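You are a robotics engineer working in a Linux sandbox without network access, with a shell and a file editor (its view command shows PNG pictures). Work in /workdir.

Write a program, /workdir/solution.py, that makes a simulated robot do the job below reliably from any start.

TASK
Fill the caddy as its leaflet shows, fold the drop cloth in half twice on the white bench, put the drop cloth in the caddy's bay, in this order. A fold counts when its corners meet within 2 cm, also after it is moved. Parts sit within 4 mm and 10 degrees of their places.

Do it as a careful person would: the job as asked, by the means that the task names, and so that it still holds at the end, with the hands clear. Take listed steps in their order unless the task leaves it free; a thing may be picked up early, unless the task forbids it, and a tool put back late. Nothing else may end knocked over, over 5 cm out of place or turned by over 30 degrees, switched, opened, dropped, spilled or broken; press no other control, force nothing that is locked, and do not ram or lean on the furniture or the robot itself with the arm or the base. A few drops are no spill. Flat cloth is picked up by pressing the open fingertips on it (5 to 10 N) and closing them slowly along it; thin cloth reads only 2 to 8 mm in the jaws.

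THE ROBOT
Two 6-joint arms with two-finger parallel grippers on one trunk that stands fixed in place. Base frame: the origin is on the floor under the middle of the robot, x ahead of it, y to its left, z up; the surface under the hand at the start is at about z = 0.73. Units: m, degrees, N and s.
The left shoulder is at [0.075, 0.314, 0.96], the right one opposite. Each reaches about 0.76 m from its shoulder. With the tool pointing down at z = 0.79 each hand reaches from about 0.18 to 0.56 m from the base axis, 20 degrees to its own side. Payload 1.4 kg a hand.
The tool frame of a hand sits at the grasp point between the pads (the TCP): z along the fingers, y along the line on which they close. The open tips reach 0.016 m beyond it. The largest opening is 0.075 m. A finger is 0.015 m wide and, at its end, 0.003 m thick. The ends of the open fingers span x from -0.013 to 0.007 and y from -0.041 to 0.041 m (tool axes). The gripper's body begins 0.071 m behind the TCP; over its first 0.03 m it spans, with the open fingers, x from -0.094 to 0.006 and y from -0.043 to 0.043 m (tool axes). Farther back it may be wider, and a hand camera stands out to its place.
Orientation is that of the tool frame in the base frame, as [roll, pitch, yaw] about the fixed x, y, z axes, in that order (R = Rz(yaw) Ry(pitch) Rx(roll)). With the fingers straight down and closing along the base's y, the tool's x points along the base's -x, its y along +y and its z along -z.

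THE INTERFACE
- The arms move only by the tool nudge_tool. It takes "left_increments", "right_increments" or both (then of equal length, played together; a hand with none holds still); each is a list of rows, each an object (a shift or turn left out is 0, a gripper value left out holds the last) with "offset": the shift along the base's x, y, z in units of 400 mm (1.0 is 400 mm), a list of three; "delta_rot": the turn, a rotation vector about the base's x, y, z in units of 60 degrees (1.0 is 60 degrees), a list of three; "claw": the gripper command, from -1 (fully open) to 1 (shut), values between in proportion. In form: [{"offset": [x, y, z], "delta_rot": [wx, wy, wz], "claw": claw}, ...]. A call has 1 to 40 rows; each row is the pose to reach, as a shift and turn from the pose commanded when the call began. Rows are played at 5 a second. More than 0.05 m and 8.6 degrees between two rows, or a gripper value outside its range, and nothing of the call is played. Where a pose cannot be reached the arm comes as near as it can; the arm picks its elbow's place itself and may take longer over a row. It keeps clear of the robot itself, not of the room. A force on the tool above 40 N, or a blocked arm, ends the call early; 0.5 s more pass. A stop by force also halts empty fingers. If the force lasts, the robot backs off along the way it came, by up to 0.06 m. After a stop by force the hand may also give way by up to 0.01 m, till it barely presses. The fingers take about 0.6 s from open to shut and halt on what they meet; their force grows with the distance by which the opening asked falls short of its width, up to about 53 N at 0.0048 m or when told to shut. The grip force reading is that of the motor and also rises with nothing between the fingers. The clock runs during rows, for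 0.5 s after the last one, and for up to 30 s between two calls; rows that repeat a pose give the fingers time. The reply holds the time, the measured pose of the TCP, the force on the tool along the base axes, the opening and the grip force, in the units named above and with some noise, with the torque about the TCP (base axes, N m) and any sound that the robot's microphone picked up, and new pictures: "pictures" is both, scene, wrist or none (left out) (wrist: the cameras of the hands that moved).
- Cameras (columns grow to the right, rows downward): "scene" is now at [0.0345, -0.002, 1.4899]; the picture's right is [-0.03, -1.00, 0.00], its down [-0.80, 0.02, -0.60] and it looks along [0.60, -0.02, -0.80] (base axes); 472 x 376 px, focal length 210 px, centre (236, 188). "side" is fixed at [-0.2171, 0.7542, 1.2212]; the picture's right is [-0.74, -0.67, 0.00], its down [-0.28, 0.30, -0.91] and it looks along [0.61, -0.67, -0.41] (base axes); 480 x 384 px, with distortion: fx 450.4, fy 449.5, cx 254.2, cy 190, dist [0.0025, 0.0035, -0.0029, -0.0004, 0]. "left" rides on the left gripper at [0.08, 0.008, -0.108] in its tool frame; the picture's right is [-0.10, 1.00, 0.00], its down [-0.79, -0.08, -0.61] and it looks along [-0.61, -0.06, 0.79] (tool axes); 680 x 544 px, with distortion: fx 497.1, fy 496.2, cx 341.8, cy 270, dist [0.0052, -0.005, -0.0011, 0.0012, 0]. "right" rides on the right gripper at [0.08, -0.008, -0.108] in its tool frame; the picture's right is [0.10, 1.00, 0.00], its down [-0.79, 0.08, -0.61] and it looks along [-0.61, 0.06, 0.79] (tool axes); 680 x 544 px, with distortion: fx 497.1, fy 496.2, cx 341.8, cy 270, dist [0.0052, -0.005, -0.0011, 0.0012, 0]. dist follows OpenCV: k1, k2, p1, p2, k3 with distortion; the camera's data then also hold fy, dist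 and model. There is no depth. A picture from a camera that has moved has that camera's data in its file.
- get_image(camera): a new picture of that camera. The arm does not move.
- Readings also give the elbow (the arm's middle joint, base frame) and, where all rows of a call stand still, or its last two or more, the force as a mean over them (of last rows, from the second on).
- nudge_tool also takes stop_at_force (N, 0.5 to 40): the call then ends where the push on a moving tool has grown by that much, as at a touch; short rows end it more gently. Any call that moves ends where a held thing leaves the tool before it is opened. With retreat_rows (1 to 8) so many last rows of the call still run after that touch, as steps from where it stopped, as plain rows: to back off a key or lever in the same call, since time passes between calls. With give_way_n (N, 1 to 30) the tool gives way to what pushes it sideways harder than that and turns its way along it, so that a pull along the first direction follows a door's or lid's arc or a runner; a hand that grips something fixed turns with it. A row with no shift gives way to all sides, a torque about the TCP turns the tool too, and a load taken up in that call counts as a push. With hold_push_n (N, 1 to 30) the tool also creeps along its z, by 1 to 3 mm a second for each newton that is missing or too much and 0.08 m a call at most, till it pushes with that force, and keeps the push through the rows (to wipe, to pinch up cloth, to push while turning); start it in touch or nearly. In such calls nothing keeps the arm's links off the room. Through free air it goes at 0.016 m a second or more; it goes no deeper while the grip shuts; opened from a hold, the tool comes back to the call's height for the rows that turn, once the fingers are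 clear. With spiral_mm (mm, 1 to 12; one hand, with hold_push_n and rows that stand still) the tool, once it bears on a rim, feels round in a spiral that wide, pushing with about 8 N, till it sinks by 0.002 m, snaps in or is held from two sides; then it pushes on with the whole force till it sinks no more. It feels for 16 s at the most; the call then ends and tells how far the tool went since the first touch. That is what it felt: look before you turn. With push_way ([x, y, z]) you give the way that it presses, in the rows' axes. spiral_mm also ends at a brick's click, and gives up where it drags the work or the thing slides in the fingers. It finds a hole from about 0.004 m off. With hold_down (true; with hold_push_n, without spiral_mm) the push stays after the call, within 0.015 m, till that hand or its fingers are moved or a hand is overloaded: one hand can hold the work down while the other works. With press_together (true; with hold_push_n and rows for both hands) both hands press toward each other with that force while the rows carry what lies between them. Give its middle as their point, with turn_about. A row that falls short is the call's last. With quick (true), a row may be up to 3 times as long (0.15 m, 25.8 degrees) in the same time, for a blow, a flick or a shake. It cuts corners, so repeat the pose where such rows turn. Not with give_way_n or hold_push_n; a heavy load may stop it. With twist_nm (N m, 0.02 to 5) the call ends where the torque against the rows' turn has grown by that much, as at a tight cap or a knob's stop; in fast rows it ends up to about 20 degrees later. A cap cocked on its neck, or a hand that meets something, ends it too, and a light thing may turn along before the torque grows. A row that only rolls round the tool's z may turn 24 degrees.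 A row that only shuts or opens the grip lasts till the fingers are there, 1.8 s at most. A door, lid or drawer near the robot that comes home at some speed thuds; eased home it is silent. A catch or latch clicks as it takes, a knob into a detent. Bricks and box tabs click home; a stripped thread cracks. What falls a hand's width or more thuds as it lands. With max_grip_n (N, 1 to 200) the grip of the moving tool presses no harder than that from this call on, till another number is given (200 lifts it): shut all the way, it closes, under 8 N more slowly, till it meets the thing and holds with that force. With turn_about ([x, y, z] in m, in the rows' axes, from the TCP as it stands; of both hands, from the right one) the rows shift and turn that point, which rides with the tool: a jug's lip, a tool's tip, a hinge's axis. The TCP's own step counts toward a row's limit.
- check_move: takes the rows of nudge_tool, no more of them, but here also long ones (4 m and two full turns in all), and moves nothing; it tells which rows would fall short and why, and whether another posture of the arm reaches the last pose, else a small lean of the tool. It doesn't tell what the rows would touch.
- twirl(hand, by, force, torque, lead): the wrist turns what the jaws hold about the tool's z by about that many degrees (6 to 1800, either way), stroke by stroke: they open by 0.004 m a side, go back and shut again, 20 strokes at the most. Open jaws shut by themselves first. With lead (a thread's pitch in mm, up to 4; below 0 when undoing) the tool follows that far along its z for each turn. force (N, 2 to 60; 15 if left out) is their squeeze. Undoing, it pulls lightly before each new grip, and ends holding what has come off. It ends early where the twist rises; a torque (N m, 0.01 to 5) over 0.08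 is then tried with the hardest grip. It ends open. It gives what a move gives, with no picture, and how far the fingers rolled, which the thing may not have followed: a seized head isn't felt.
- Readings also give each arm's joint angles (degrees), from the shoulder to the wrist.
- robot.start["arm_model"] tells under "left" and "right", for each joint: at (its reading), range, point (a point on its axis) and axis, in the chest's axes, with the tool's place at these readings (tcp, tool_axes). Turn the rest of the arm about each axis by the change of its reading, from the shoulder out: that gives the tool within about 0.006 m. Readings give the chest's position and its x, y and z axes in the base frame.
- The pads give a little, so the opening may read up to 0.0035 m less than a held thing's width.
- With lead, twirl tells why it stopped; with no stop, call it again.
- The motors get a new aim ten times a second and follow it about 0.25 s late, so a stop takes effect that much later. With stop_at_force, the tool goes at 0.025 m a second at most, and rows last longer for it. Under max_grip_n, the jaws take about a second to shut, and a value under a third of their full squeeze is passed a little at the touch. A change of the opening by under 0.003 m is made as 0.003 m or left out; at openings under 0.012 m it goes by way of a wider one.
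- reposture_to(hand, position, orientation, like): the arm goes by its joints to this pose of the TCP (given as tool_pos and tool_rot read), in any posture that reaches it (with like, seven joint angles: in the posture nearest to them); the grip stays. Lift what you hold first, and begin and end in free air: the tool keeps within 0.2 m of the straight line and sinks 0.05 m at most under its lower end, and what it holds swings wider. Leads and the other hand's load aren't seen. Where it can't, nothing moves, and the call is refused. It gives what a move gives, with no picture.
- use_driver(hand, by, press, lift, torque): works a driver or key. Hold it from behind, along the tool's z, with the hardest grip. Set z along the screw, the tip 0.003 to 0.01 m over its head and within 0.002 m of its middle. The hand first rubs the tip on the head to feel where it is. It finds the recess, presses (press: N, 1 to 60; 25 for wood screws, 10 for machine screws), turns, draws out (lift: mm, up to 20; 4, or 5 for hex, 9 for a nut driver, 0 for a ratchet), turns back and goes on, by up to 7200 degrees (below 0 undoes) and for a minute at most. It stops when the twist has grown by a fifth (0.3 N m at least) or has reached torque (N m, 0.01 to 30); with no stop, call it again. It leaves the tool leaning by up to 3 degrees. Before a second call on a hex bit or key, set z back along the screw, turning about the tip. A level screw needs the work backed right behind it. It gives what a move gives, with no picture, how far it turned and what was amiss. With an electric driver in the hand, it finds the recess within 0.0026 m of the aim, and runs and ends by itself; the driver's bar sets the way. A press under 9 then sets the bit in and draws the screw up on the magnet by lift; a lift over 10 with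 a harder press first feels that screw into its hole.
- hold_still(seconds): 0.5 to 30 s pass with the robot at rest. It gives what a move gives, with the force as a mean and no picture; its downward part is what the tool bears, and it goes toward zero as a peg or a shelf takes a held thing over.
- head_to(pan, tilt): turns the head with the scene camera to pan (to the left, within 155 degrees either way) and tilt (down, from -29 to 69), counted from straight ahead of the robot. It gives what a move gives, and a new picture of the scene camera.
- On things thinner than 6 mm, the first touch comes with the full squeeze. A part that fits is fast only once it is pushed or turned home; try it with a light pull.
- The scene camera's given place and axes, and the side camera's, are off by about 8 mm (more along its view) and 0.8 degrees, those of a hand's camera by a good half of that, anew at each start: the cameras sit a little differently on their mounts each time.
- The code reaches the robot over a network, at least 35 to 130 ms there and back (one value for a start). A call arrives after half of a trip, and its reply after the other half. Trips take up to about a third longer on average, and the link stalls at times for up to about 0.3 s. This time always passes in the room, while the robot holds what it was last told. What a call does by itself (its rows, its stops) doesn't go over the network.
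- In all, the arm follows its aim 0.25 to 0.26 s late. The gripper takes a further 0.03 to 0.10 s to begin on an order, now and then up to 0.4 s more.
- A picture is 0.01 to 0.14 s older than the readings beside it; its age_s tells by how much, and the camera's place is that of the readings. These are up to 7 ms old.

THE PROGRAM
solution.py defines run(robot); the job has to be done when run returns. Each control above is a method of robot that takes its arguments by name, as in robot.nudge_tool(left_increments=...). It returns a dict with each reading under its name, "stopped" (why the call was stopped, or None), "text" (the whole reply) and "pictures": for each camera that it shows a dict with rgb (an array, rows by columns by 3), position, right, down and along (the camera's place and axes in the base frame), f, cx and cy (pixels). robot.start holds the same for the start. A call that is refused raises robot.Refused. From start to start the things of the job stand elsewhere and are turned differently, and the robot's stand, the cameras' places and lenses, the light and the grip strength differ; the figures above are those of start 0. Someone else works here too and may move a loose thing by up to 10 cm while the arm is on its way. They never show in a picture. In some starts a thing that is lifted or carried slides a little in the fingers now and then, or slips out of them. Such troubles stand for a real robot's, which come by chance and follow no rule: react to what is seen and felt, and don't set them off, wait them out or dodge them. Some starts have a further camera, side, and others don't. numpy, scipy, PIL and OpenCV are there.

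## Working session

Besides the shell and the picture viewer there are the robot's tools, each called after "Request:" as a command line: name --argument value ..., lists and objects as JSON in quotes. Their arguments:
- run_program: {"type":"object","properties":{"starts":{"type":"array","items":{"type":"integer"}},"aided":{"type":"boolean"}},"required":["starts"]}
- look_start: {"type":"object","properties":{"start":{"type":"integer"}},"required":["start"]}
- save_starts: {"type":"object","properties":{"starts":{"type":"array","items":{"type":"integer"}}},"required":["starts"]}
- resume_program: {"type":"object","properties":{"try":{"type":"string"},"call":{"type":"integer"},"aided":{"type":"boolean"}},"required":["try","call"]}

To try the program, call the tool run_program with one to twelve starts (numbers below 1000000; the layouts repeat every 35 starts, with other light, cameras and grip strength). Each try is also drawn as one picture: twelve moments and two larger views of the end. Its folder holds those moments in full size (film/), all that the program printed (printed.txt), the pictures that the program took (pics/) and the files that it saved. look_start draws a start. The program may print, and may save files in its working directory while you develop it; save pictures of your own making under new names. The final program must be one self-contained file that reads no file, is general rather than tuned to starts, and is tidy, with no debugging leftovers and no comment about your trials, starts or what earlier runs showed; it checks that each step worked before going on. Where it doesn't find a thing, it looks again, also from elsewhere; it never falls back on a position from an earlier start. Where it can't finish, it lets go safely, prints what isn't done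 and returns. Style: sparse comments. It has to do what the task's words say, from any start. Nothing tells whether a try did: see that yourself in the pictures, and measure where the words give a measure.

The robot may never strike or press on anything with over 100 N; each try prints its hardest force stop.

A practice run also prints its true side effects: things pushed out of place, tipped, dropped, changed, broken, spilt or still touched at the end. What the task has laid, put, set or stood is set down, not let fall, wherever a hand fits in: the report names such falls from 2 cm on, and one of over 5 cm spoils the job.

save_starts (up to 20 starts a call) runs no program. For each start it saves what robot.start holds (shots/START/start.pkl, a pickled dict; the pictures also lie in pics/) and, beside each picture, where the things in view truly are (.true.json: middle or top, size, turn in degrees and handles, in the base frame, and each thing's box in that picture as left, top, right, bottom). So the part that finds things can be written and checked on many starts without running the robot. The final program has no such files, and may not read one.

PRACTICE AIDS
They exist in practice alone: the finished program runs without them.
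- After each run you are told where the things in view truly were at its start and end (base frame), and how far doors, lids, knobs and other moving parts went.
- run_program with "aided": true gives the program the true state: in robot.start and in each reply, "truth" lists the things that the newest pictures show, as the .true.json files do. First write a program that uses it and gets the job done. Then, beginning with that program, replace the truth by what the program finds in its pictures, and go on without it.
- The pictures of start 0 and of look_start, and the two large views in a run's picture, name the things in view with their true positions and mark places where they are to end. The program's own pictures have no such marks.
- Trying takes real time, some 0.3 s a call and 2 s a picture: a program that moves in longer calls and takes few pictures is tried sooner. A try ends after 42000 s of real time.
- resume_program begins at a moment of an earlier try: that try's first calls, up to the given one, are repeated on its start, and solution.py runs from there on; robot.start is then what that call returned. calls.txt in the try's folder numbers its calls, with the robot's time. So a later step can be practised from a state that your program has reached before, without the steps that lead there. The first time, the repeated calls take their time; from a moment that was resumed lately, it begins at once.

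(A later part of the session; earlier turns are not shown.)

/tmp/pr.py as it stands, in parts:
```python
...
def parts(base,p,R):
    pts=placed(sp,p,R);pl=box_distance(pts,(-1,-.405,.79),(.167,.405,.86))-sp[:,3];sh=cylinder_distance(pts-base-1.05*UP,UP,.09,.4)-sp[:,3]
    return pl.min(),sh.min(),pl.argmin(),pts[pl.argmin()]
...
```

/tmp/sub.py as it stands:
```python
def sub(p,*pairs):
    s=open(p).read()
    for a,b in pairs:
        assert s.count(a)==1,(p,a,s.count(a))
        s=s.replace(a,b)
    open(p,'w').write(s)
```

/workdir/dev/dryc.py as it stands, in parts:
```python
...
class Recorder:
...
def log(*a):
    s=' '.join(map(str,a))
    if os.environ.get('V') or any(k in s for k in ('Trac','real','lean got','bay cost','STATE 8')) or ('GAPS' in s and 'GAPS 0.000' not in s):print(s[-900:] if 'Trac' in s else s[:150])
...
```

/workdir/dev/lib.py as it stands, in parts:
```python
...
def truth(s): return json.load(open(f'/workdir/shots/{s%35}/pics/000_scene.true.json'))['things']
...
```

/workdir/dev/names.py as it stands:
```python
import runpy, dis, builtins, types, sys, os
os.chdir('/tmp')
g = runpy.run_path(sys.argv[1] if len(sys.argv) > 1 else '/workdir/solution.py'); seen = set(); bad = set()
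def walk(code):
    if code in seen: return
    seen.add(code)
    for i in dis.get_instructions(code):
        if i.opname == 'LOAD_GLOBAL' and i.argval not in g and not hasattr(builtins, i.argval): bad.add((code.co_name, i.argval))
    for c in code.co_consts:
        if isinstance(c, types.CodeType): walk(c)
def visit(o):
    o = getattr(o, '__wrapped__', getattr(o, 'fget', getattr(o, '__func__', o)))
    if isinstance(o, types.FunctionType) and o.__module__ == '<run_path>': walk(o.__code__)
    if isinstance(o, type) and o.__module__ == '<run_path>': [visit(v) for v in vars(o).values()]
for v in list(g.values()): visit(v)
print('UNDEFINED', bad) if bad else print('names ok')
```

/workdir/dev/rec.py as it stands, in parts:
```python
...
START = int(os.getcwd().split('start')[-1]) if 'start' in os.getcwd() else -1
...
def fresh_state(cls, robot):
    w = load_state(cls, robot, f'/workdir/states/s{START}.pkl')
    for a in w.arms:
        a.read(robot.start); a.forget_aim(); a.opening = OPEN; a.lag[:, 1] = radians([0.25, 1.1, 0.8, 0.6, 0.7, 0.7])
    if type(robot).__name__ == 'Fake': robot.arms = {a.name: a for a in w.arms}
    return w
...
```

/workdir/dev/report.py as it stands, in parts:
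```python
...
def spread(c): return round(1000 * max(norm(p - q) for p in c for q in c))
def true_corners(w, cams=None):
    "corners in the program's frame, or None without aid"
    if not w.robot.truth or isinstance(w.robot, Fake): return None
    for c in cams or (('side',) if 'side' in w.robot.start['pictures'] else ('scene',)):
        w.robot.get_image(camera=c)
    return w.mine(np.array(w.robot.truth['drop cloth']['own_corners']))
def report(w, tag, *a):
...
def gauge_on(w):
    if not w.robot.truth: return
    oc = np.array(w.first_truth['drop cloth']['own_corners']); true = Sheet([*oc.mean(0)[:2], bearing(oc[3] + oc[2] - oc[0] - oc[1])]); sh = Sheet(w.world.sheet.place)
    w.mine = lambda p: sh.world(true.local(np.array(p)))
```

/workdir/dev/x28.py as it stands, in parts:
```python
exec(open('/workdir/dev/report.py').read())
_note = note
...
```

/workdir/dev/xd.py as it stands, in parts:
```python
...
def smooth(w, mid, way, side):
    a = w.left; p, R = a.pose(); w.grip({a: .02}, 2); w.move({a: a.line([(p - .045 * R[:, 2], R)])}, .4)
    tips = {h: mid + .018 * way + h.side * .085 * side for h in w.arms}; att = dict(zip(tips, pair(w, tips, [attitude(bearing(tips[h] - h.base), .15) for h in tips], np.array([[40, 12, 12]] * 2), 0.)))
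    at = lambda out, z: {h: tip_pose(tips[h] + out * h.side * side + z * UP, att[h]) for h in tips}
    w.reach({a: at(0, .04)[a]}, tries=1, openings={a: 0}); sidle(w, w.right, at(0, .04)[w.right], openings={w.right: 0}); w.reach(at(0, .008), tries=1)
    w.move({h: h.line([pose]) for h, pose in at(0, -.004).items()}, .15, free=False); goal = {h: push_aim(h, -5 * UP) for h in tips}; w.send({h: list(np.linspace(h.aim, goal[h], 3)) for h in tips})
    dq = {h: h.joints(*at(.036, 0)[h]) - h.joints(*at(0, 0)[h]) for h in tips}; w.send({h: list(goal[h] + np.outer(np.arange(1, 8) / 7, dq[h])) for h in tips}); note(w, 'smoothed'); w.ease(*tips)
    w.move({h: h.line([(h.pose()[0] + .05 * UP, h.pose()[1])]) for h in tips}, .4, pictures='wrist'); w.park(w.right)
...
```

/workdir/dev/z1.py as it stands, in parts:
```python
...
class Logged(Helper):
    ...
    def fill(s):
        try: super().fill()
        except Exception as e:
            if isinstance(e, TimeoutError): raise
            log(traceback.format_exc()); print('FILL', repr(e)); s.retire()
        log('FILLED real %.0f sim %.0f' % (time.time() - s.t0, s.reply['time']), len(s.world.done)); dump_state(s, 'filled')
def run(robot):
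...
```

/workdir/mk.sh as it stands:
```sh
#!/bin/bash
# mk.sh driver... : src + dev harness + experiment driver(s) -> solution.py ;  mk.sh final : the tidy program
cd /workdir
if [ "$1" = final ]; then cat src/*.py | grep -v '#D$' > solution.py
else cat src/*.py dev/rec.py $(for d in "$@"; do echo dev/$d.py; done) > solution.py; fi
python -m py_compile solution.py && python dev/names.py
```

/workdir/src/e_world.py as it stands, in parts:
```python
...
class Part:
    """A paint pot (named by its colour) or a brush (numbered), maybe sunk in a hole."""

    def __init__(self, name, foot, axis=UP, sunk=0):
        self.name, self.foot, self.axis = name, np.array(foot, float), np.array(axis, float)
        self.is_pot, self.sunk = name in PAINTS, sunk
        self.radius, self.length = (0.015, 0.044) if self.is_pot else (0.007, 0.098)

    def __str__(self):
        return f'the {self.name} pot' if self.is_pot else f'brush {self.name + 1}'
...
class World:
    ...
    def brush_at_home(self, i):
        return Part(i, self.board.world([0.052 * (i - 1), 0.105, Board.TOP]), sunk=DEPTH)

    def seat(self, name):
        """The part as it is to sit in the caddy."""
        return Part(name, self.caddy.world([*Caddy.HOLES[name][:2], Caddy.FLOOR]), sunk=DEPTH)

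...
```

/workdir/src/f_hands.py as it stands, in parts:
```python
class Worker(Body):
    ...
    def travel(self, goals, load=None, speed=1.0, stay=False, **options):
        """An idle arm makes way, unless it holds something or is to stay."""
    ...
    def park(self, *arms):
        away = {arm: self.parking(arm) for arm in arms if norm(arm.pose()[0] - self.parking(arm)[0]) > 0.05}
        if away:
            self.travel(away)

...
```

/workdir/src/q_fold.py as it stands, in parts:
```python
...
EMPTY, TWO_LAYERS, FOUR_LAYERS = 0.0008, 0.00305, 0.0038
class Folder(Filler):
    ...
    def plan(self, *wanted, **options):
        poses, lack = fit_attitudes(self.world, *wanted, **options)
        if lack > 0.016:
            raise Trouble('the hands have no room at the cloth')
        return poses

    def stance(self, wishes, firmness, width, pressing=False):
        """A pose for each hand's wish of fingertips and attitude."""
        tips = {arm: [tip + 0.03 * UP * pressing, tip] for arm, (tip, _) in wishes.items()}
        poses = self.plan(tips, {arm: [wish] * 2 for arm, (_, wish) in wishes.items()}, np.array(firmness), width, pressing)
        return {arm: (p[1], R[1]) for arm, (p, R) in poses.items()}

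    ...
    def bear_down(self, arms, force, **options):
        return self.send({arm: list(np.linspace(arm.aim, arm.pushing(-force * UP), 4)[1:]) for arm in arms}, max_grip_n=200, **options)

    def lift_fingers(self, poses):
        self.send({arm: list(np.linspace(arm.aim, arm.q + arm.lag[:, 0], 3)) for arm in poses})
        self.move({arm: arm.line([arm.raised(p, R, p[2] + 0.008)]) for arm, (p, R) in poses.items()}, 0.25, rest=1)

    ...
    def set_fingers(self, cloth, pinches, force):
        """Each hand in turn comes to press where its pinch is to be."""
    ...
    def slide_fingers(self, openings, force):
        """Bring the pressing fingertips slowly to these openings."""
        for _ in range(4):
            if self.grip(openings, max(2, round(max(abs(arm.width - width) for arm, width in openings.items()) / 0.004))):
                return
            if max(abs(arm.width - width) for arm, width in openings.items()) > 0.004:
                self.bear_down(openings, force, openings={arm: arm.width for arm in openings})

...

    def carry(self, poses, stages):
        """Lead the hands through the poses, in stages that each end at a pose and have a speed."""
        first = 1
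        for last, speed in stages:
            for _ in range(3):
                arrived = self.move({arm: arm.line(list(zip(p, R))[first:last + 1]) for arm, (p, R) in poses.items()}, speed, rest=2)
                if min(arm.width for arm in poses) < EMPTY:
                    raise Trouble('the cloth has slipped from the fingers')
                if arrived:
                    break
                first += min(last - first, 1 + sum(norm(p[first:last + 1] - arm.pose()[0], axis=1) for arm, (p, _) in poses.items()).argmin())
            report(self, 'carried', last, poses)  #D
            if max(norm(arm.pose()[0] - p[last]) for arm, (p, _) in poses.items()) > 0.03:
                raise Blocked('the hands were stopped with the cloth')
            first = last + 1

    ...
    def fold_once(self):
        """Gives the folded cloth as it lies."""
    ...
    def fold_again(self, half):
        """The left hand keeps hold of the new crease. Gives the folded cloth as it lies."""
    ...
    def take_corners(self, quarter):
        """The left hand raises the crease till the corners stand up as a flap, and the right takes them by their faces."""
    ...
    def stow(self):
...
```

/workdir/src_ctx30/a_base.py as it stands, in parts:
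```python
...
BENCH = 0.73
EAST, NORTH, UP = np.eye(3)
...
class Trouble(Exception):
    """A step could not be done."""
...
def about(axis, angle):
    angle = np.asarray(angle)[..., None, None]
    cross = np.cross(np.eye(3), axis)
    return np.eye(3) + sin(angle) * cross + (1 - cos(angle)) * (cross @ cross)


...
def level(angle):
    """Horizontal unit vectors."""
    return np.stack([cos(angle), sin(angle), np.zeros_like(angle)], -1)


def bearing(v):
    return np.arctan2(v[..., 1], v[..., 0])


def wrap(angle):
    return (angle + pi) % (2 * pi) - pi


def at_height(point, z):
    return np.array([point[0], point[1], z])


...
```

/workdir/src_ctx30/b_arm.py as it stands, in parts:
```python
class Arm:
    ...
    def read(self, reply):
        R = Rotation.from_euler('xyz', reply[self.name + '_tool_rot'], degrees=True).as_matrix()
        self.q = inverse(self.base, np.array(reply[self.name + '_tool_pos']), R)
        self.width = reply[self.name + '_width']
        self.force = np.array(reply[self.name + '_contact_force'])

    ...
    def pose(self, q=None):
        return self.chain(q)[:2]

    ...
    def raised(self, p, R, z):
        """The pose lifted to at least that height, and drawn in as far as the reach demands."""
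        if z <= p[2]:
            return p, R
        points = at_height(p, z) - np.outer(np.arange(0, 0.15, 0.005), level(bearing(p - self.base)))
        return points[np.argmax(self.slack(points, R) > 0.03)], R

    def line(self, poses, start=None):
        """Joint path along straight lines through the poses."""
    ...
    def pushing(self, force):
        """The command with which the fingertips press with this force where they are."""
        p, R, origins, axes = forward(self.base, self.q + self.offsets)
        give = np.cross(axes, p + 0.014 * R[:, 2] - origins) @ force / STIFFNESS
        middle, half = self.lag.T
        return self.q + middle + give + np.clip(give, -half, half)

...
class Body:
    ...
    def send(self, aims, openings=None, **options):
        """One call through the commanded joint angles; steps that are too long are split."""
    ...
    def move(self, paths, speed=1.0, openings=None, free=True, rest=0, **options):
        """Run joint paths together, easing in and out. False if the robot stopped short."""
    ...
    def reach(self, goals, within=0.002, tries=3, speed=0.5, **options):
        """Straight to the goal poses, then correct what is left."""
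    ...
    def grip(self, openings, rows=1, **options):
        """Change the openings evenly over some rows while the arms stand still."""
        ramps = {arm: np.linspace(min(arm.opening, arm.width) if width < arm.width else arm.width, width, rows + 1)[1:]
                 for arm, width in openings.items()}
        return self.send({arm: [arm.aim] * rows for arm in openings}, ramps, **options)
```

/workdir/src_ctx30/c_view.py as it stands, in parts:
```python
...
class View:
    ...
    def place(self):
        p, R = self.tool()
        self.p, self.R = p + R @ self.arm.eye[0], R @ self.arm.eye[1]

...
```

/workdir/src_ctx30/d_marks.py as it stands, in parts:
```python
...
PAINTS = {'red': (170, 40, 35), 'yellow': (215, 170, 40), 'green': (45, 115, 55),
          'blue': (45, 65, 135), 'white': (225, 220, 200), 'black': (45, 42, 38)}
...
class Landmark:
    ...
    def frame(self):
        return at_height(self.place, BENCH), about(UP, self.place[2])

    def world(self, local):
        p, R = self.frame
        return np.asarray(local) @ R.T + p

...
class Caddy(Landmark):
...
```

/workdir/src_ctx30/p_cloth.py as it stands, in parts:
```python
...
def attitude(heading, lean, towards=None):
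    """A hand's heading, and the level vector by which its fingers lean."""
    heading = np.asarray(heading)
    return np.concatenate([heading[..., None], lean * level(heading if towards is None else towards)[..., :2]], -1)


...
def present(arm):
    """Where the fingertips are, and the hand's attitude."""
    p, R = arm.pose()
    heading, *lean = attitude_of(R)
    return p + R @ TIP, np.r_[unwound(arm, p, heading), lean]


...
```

```bash
cd /workdir; cp -r src src_ctx31; for n in $(seq 20 30); do cp runs/043_start$n/state.pkl states/s$n.pkl; done
cat > /tmp/e1.py <<'E'
exec(open('/tmp/sub.py').read())
sub('src/q_fold.py',('''    def carry(self, poses, stages):''','''    def smooth(self, half, pull=9):
        """Press on both ends of the open edges and draw them apart."""
        across = half.place[2] + pi / 2
        poses = self.stance({arm: (half.world([0.03, 0.1 * arm.side, 0.002]), attitude(across + pi * (arm is self.left), 0))
                             for arm in self.arms}, [0.7, 1, 1], 0.04, pressing=True)
        self.travel({arm: arm.raised(p, R, p[2] + 0.04) for arm, (p, R) in poses.items()}, openings=dict.fromkeys(poses, 0.032))
        self.reach({arm: arm.raised(p, R, p[2] + 0.007) for arm, (p, R) in poses.items()}, speed=0.25)
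        self.move({arm: arm.line([(p - 0.004 * UP, R)]) for arm, (p, R) in poses.items()}, 0.15, free=False)
        self.bear_down(poses, 7)
        was = [arm.pose()[0] for arm in poses]  #D
        self.send({arm: list(np.linspace(arm.aim, arm.pushing(pull * arm.side * level(across) - 7 * UP), 10)) for arm in poses})
        log('   >> drawn', [(1000 * (arm.pose()[0] - p) @ half.frame[1]).round().tolist() for arm, p in zip(poses, was)], self.reply['stopped'])  #D
        self.lift_fingers({arm: arm.pose() for arm in poses})

    def carry(self, poses, stages):'''))
E
python /tmp/e1.py
cat > dev/x29.py <<'E'
exec(open('/workdir/dev/report.py').read())
import json
STARTS = [1, 2, 7, 10, 13, 18, 22, 23, 24, 26, 29, 30]
BASE = dict(depth=26, stroke=20, extra=0, roll=0, speed=.25)
VARS = [BASE] + [dict(BASE, **d) for d in (dict(depth=8, stroke=65, extra=20), dict(depth=18, stroke=65, extra=20), dict(depth=12, stroke=95, extra=45),
        dict(depth=28, stroke=85, extra=45), dict(depth=14, stroke=65, extra=20, roll=30), dict(depth=14, stroke=65, extra=20, speed=.7))]
class Scan(Folder):
    def corners(s):
        c = true_corners(s)
        return np.zeros((4, 3)) if c is None else 1000 * (c - c.mean(0)) @ np.c_[np.cross(s.way, UP), s.way, UP], 0 if c is None else 1000 * (c[:, 2].min() - BENCH)
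    def brush(s, tag, V, hang, goal, way, spin, drag):
        starts = {arm: present(arm) for arm in s.arms}; s.way = way
        middle = np.mean([tip for tip, _ in starts.values()], 0); ex = V['extra'] / 1000
        goal = goal + .4 * ex * way
        begin, top = goal - (hang + drag + 0.02 + ex) * way, BENCH + hang + 0.024
        z = top - .016 - V['depth'] / 1000
        bent, drawn, end = at_height(begin + 0.02 * way, z + (.011 if V is BASE else .002)), at_height(begin + (.02 + V['stroke'] / 1000) * way, z), at_height(goal, BENCH + 0.009)
        if tag == 'first':
            centres = [at_height(middle, z) for z in (middle[2], BENCH + 0.25 * hang, BENCH + 0.65 * hang)] + [*np.linspace(at_height(middle, top), at_height(begin, top), 4)]
            s.base = {arm: (tip - middle, a) for arm, (tip, a) in starts.items()}; turns = spin * np.clip((np.arange(14) - 3) / 3, 0, 1); s.spin = spin; back = [0] * 7
        else:
            centres = [middle] + [at_height(middle - k * hang * way, BENCH + h * hang) for k, h in ((.2, .27), (.4, .5), (.6, .72), (.8, .9))] + [at_height(begin + .02 * way, top - .005), at_height(begin, top)]
            turns = s.spin + np.zeros(14); back = [35, 28, 21, 14, 7, 0, 0]
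        centres += [at_height(begin, top - 0.012), bent, *np.linspace(drawn, end, 5)]
        trailing = radians(np.r_[back, V['roll'], V['roll'], np.linspace(V['roll'], 35, 5)])
        tips, wishes = {}, {}
        for arm, (off, (heading, *lean)) in s.base.items():
            tips[arm] = centres + about(UP, turns) @ at_height(off, 0)
            leans = about(UP, turns) @ [*lean, 0] - np.outer(trailing, way)
            w = wishes[arm] = np.c_[heading + turns, leans[:, :2]]
            tips[arm][0], w[0] = present(arm); w[:, 0] = w[0, 0] + wrap(w[:, 0] - w[0, 0])
        weights = np.array([(10, 10, 10)] + [(0.8, 0.4, 0.4)] * 5 + [(1.2, 2.5, 0.6)] * 3 + [(0.8, 0.4, 0.4)] * 5)
        poses = s.plan(tips, wishes, weights, 0, yaw=bearing(way)); seen = []
        for a, b, v in ((1, 3, .5), (4, 7, .5), (8, 9, V['speed']), (10, 13, .4)):
            s.move({arm: arm.line(list(zip(p, R))[a:b + 1]) for arm, (p, R) in poses.items()}, v, rest=2)
            if b > 3: seen.append(s.corners())
        if min(a.width for a in s.arms) < EMPTY: raise Trouble('slipped')
        c = seen[-1][0]
        log('   SCAN', json.dumps(dict(tag=tag, n=s.robot.n, k=VARS.index(V), hang=seen[0][0].round(1).tolist(), clear=round(seen[0][1]), mid=seen[1][0].round(1).tolist(), laid=c.round(1).tolist(), spread=spread(c / 1000))))
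    def drape(s, hang, goal, way, spin, drag, twist=0.0):
        if twist: return super().drape(hang, goal, way, spin, drag, twist)
        order = [2 if s.k % 2 else 5] + list(s.rng.permutation(len(VARS))) + [3 if s.k % 2 else 2]
        tag = 'first'
        for i in order:
            try: s.brush(tag, VARS[i], hang, goal, way, spin, drag); tag = 'again'
            except Trouble as t:
                log('   >> skip', i, t)
                if 'room' not in str(t) and 'reach' not in str(t): raise
    def pinch(s, cloth, pinches, force, *turns):
        if len(turns) == 1: return super().pinch(cloth, pinches, force, *turns)
        s.tries += 1
        poses = s.set_fingers(cloth, pinches, force)
        s.slide_fingers({s.left: 0}, force); report(s, 'led')
        if s.tries > 1 and s.left.width > TWO_LAYERS or s.tries > 2 and s.left.width > .0028:
            s.slide_fingers({s.right: 0}, force); s.lift_fingers(poses); return True
        if s.k % 4 < 2:
            s.slide_fingers(dict.fromkeys(poses, 0.046), force); s.lift_fingers(poses); pull = 8
        else:
            s.slide_fingers({s.left: 0.012}, force); s.lift_fingers(poses); pull = 12
            s.grip({s.left: .03})
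        report(s, 'led')
        s.smooth(cloth, pull); report(s, 'led')
        return False
def run(robot):
    w = fresh_state(Scan, Recorder(robot)); w.first_truth = dict(w.robot.truth); gauge_on(w); t0 = time.time(); w.rng = np.random.default_rng(START)
    w.k = STARTS.index(START) if START in STARTS else 0; w.tries = 0
    w.world.parts = {('seat', name): w.world.seat(name) for name in Caddy.HOLES} | {i: w.world.brush_at_home(i) for i in range(3)}
    for c in PAINTS:
        t = w.robot.truth.get(c + ' paint pot')
        if t and not isinstance(robot, Fake): w.world.parts[c] = Part(c, w.mine(t['centre']) - [0, 0, .022])
    if isinstance(robot, Fake): w.world.parts = {name: w.world.seat(name) for name in Caddy.HOLES}
    try:
        quarter = w.fold_again(w.fold_once())
        w.take_corners(quarter); w.stow(); w.park(*w.arms)
    except Exception: log(traceback.format_exc()); print('ERR')
    finally: log('real %.0f sim %.0f' % (time.time() - t0, w.reply['time']))
E
cat dev/dc.sh dev/dryc.py; time HIDE="GAPS 0.00[0-3]\|STATE\|SITE\|set \|carried\|sidle" A="1" B="22" dev/dc.sh x29 | cut -c1-200
```

```text
#!/bin/bash
# dc.sh driver : dry run of a cloth driver on ten starts
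cd /workdir; export OMP_NUM_THREADS=1
timeout 550 python dev/dryc.py $1 ${A:-1 2 3 7 10 19} > /tmp/a.txt 2>&1 & timeout 550 python dev/dryc.py $1 ${B:-5 8 12 13 15 16} > /tmp/b.txt 2>&1; wait
cat /tmp/a.txt /tmp/b.txt | grep -v "${HIDE:-GAPS 0.00[0-3]}" | grep -v '^ *File\|^ *[~^]\|^Trace\|^$' | grep -v 'GAPS sidle 0.0[2-9]\|GAPS sidle 0.[1-9]' | sed 's/np.int64//g' | tr -s ' ' | tr '\n' ';' | sed 's/--/\n--/g; s/GAPS //g'
# dry run of a cloth driver with an ideal robot: dryc.py driver start...
exec(open('/workdir/dev/lib.py').read());exec(open('/workdir/dev/fake.py').read());exec(open('/workdir/dev/rec.py').read())
class Recorder:
    def __new__(c,r):return r
exec(open(f'/workdir/dev/{sys.argv[1]}.py').read())
Arm.learn=lambda *a:None
follow_landmark=lambda g,*a:g
fit_landmark=lambda g,*a:(g,1.)
find_landmark=lambda g,v,r:(g,1.)
fingertips_on=lambda *a:None
_t=Fake.nudge_tool
def _n(s,**k):
    r=_t(s,**k)
    for h in('left','right'):r[h+'_width']=s.r[h+'_width']=max(.0045,r[h+'_width'])
    return r
Fake.nudge_tool=_n
Worker.picture=lambda s,a:None
def log(*a):
    s=' '.join(map(str,a))
    if os.environ.get('V') or any(k in s for k in ('Trac','real','lean got','bay cost','STATE 8')) or ('GAPS' in s and 'GAPS 0.000' not in s):print(s[-900:] if 'Trac' in s else s[:150])
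def note(*a):pass
for START in map(int,sys.argv[2:]):
    print('--',START);run(Fake(START))

-- 1; 0.005 ((20), (8)) 3/16 2/14 3/11 6/16 | -25/28 -37/16 -29/23 -18/49; cost 0.74;real 34 sim 357;
-- 22; print('
--',START);run(Fake(START));
real	0m35.058s
user	0m34.231s
sys	0m0.563s
```

```bash
cd /workdir; cat /tmp/b.txt | tail -8; cat dev/fake.py | head -30; ls shots | tr '\n' ' '; sed -i "s/for k in ('Trac','real'/for k in ('Trac','skip','real'/" dev/dryc.py
```

```text
-- 22
Traceback (most recent call last):
  File "/workdir/dev/dryc.py", line 23, in <module>
    print('--',START);run(Fake(START))
                          ~~~~^^^^^^^
  File "<string>", line 5, in __init__
  File "<string>", line 7, in shot
FileNotFoundError: [Errno 2] No such file or directory: '/workdir/shots/22/start.pkl'
# ideal robot for dry runs of a driver: exec after lib.py
class Fake:
    class Refused(Exception): pass
    def __init__(s, start):
        s.start = shot(start); s.r = {k: v for k, v in s.start.items()}; s.t = 0; s.n = 0
        s.pose = {h: (np.array(s.r[h + '_tool_pos']), Rotation.from_euler('xyz', s.r[h + '_tool_rot'], degrees=True).as_matrix()) for h in ('left', 'right')}
        s.truth = {t['name']: t for t in truth(start)}; s.fresh = truth(start)
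    def floor(s, h, p, R):
        a = getattr(s, 'arms', {}).get(h)
        if a is None: return 0
        p, R = a.pose(inverse(a.base, p, R)); return BENCH + .001 - (p + R @ [0, 0, .0145])[2]
    def nudge_tool(s, **k):
        for h in ('left', 'right'):
            rows = k.get(h + '_increments')
            if rows:
                p, R = s.pose[h]; r = rows[-1]; s.pose[h] = p, R = p + .4 * np.array(r['offset']), turn(np.array(r['delta_rot']) * pi / 3) @ R
                s.r[h + '_tool_pos'] = p + UP * max(0, s.floor(h, p, R)); s.r[h + '_tool_rot'] = Rotation.from_matrix(R).as_euler('xyz', degrees=True); s.r[h + '_width'] = max(.003, (1 - r['claw']) / 2 * OPEN); n = len(rows)
        s.t += n * .2 + .6; s.n += 1
        return {**s.r, 'time': s.t, 'stopped': None, 'text': ''}
    def __getattr__(s, name):
        if name.startswith('_'): raise AttributeError(name)
        return lambda **k: {**s.r, 'time': s.t, 'stopped': None, 'text': ''}
0 1 10 11 12 13 14 15 16 17 18 19 2 3 4 5 6 7 8 9 
```

```bash
cd /workdir; ./mk.sh x29
```

```text
names ok
```

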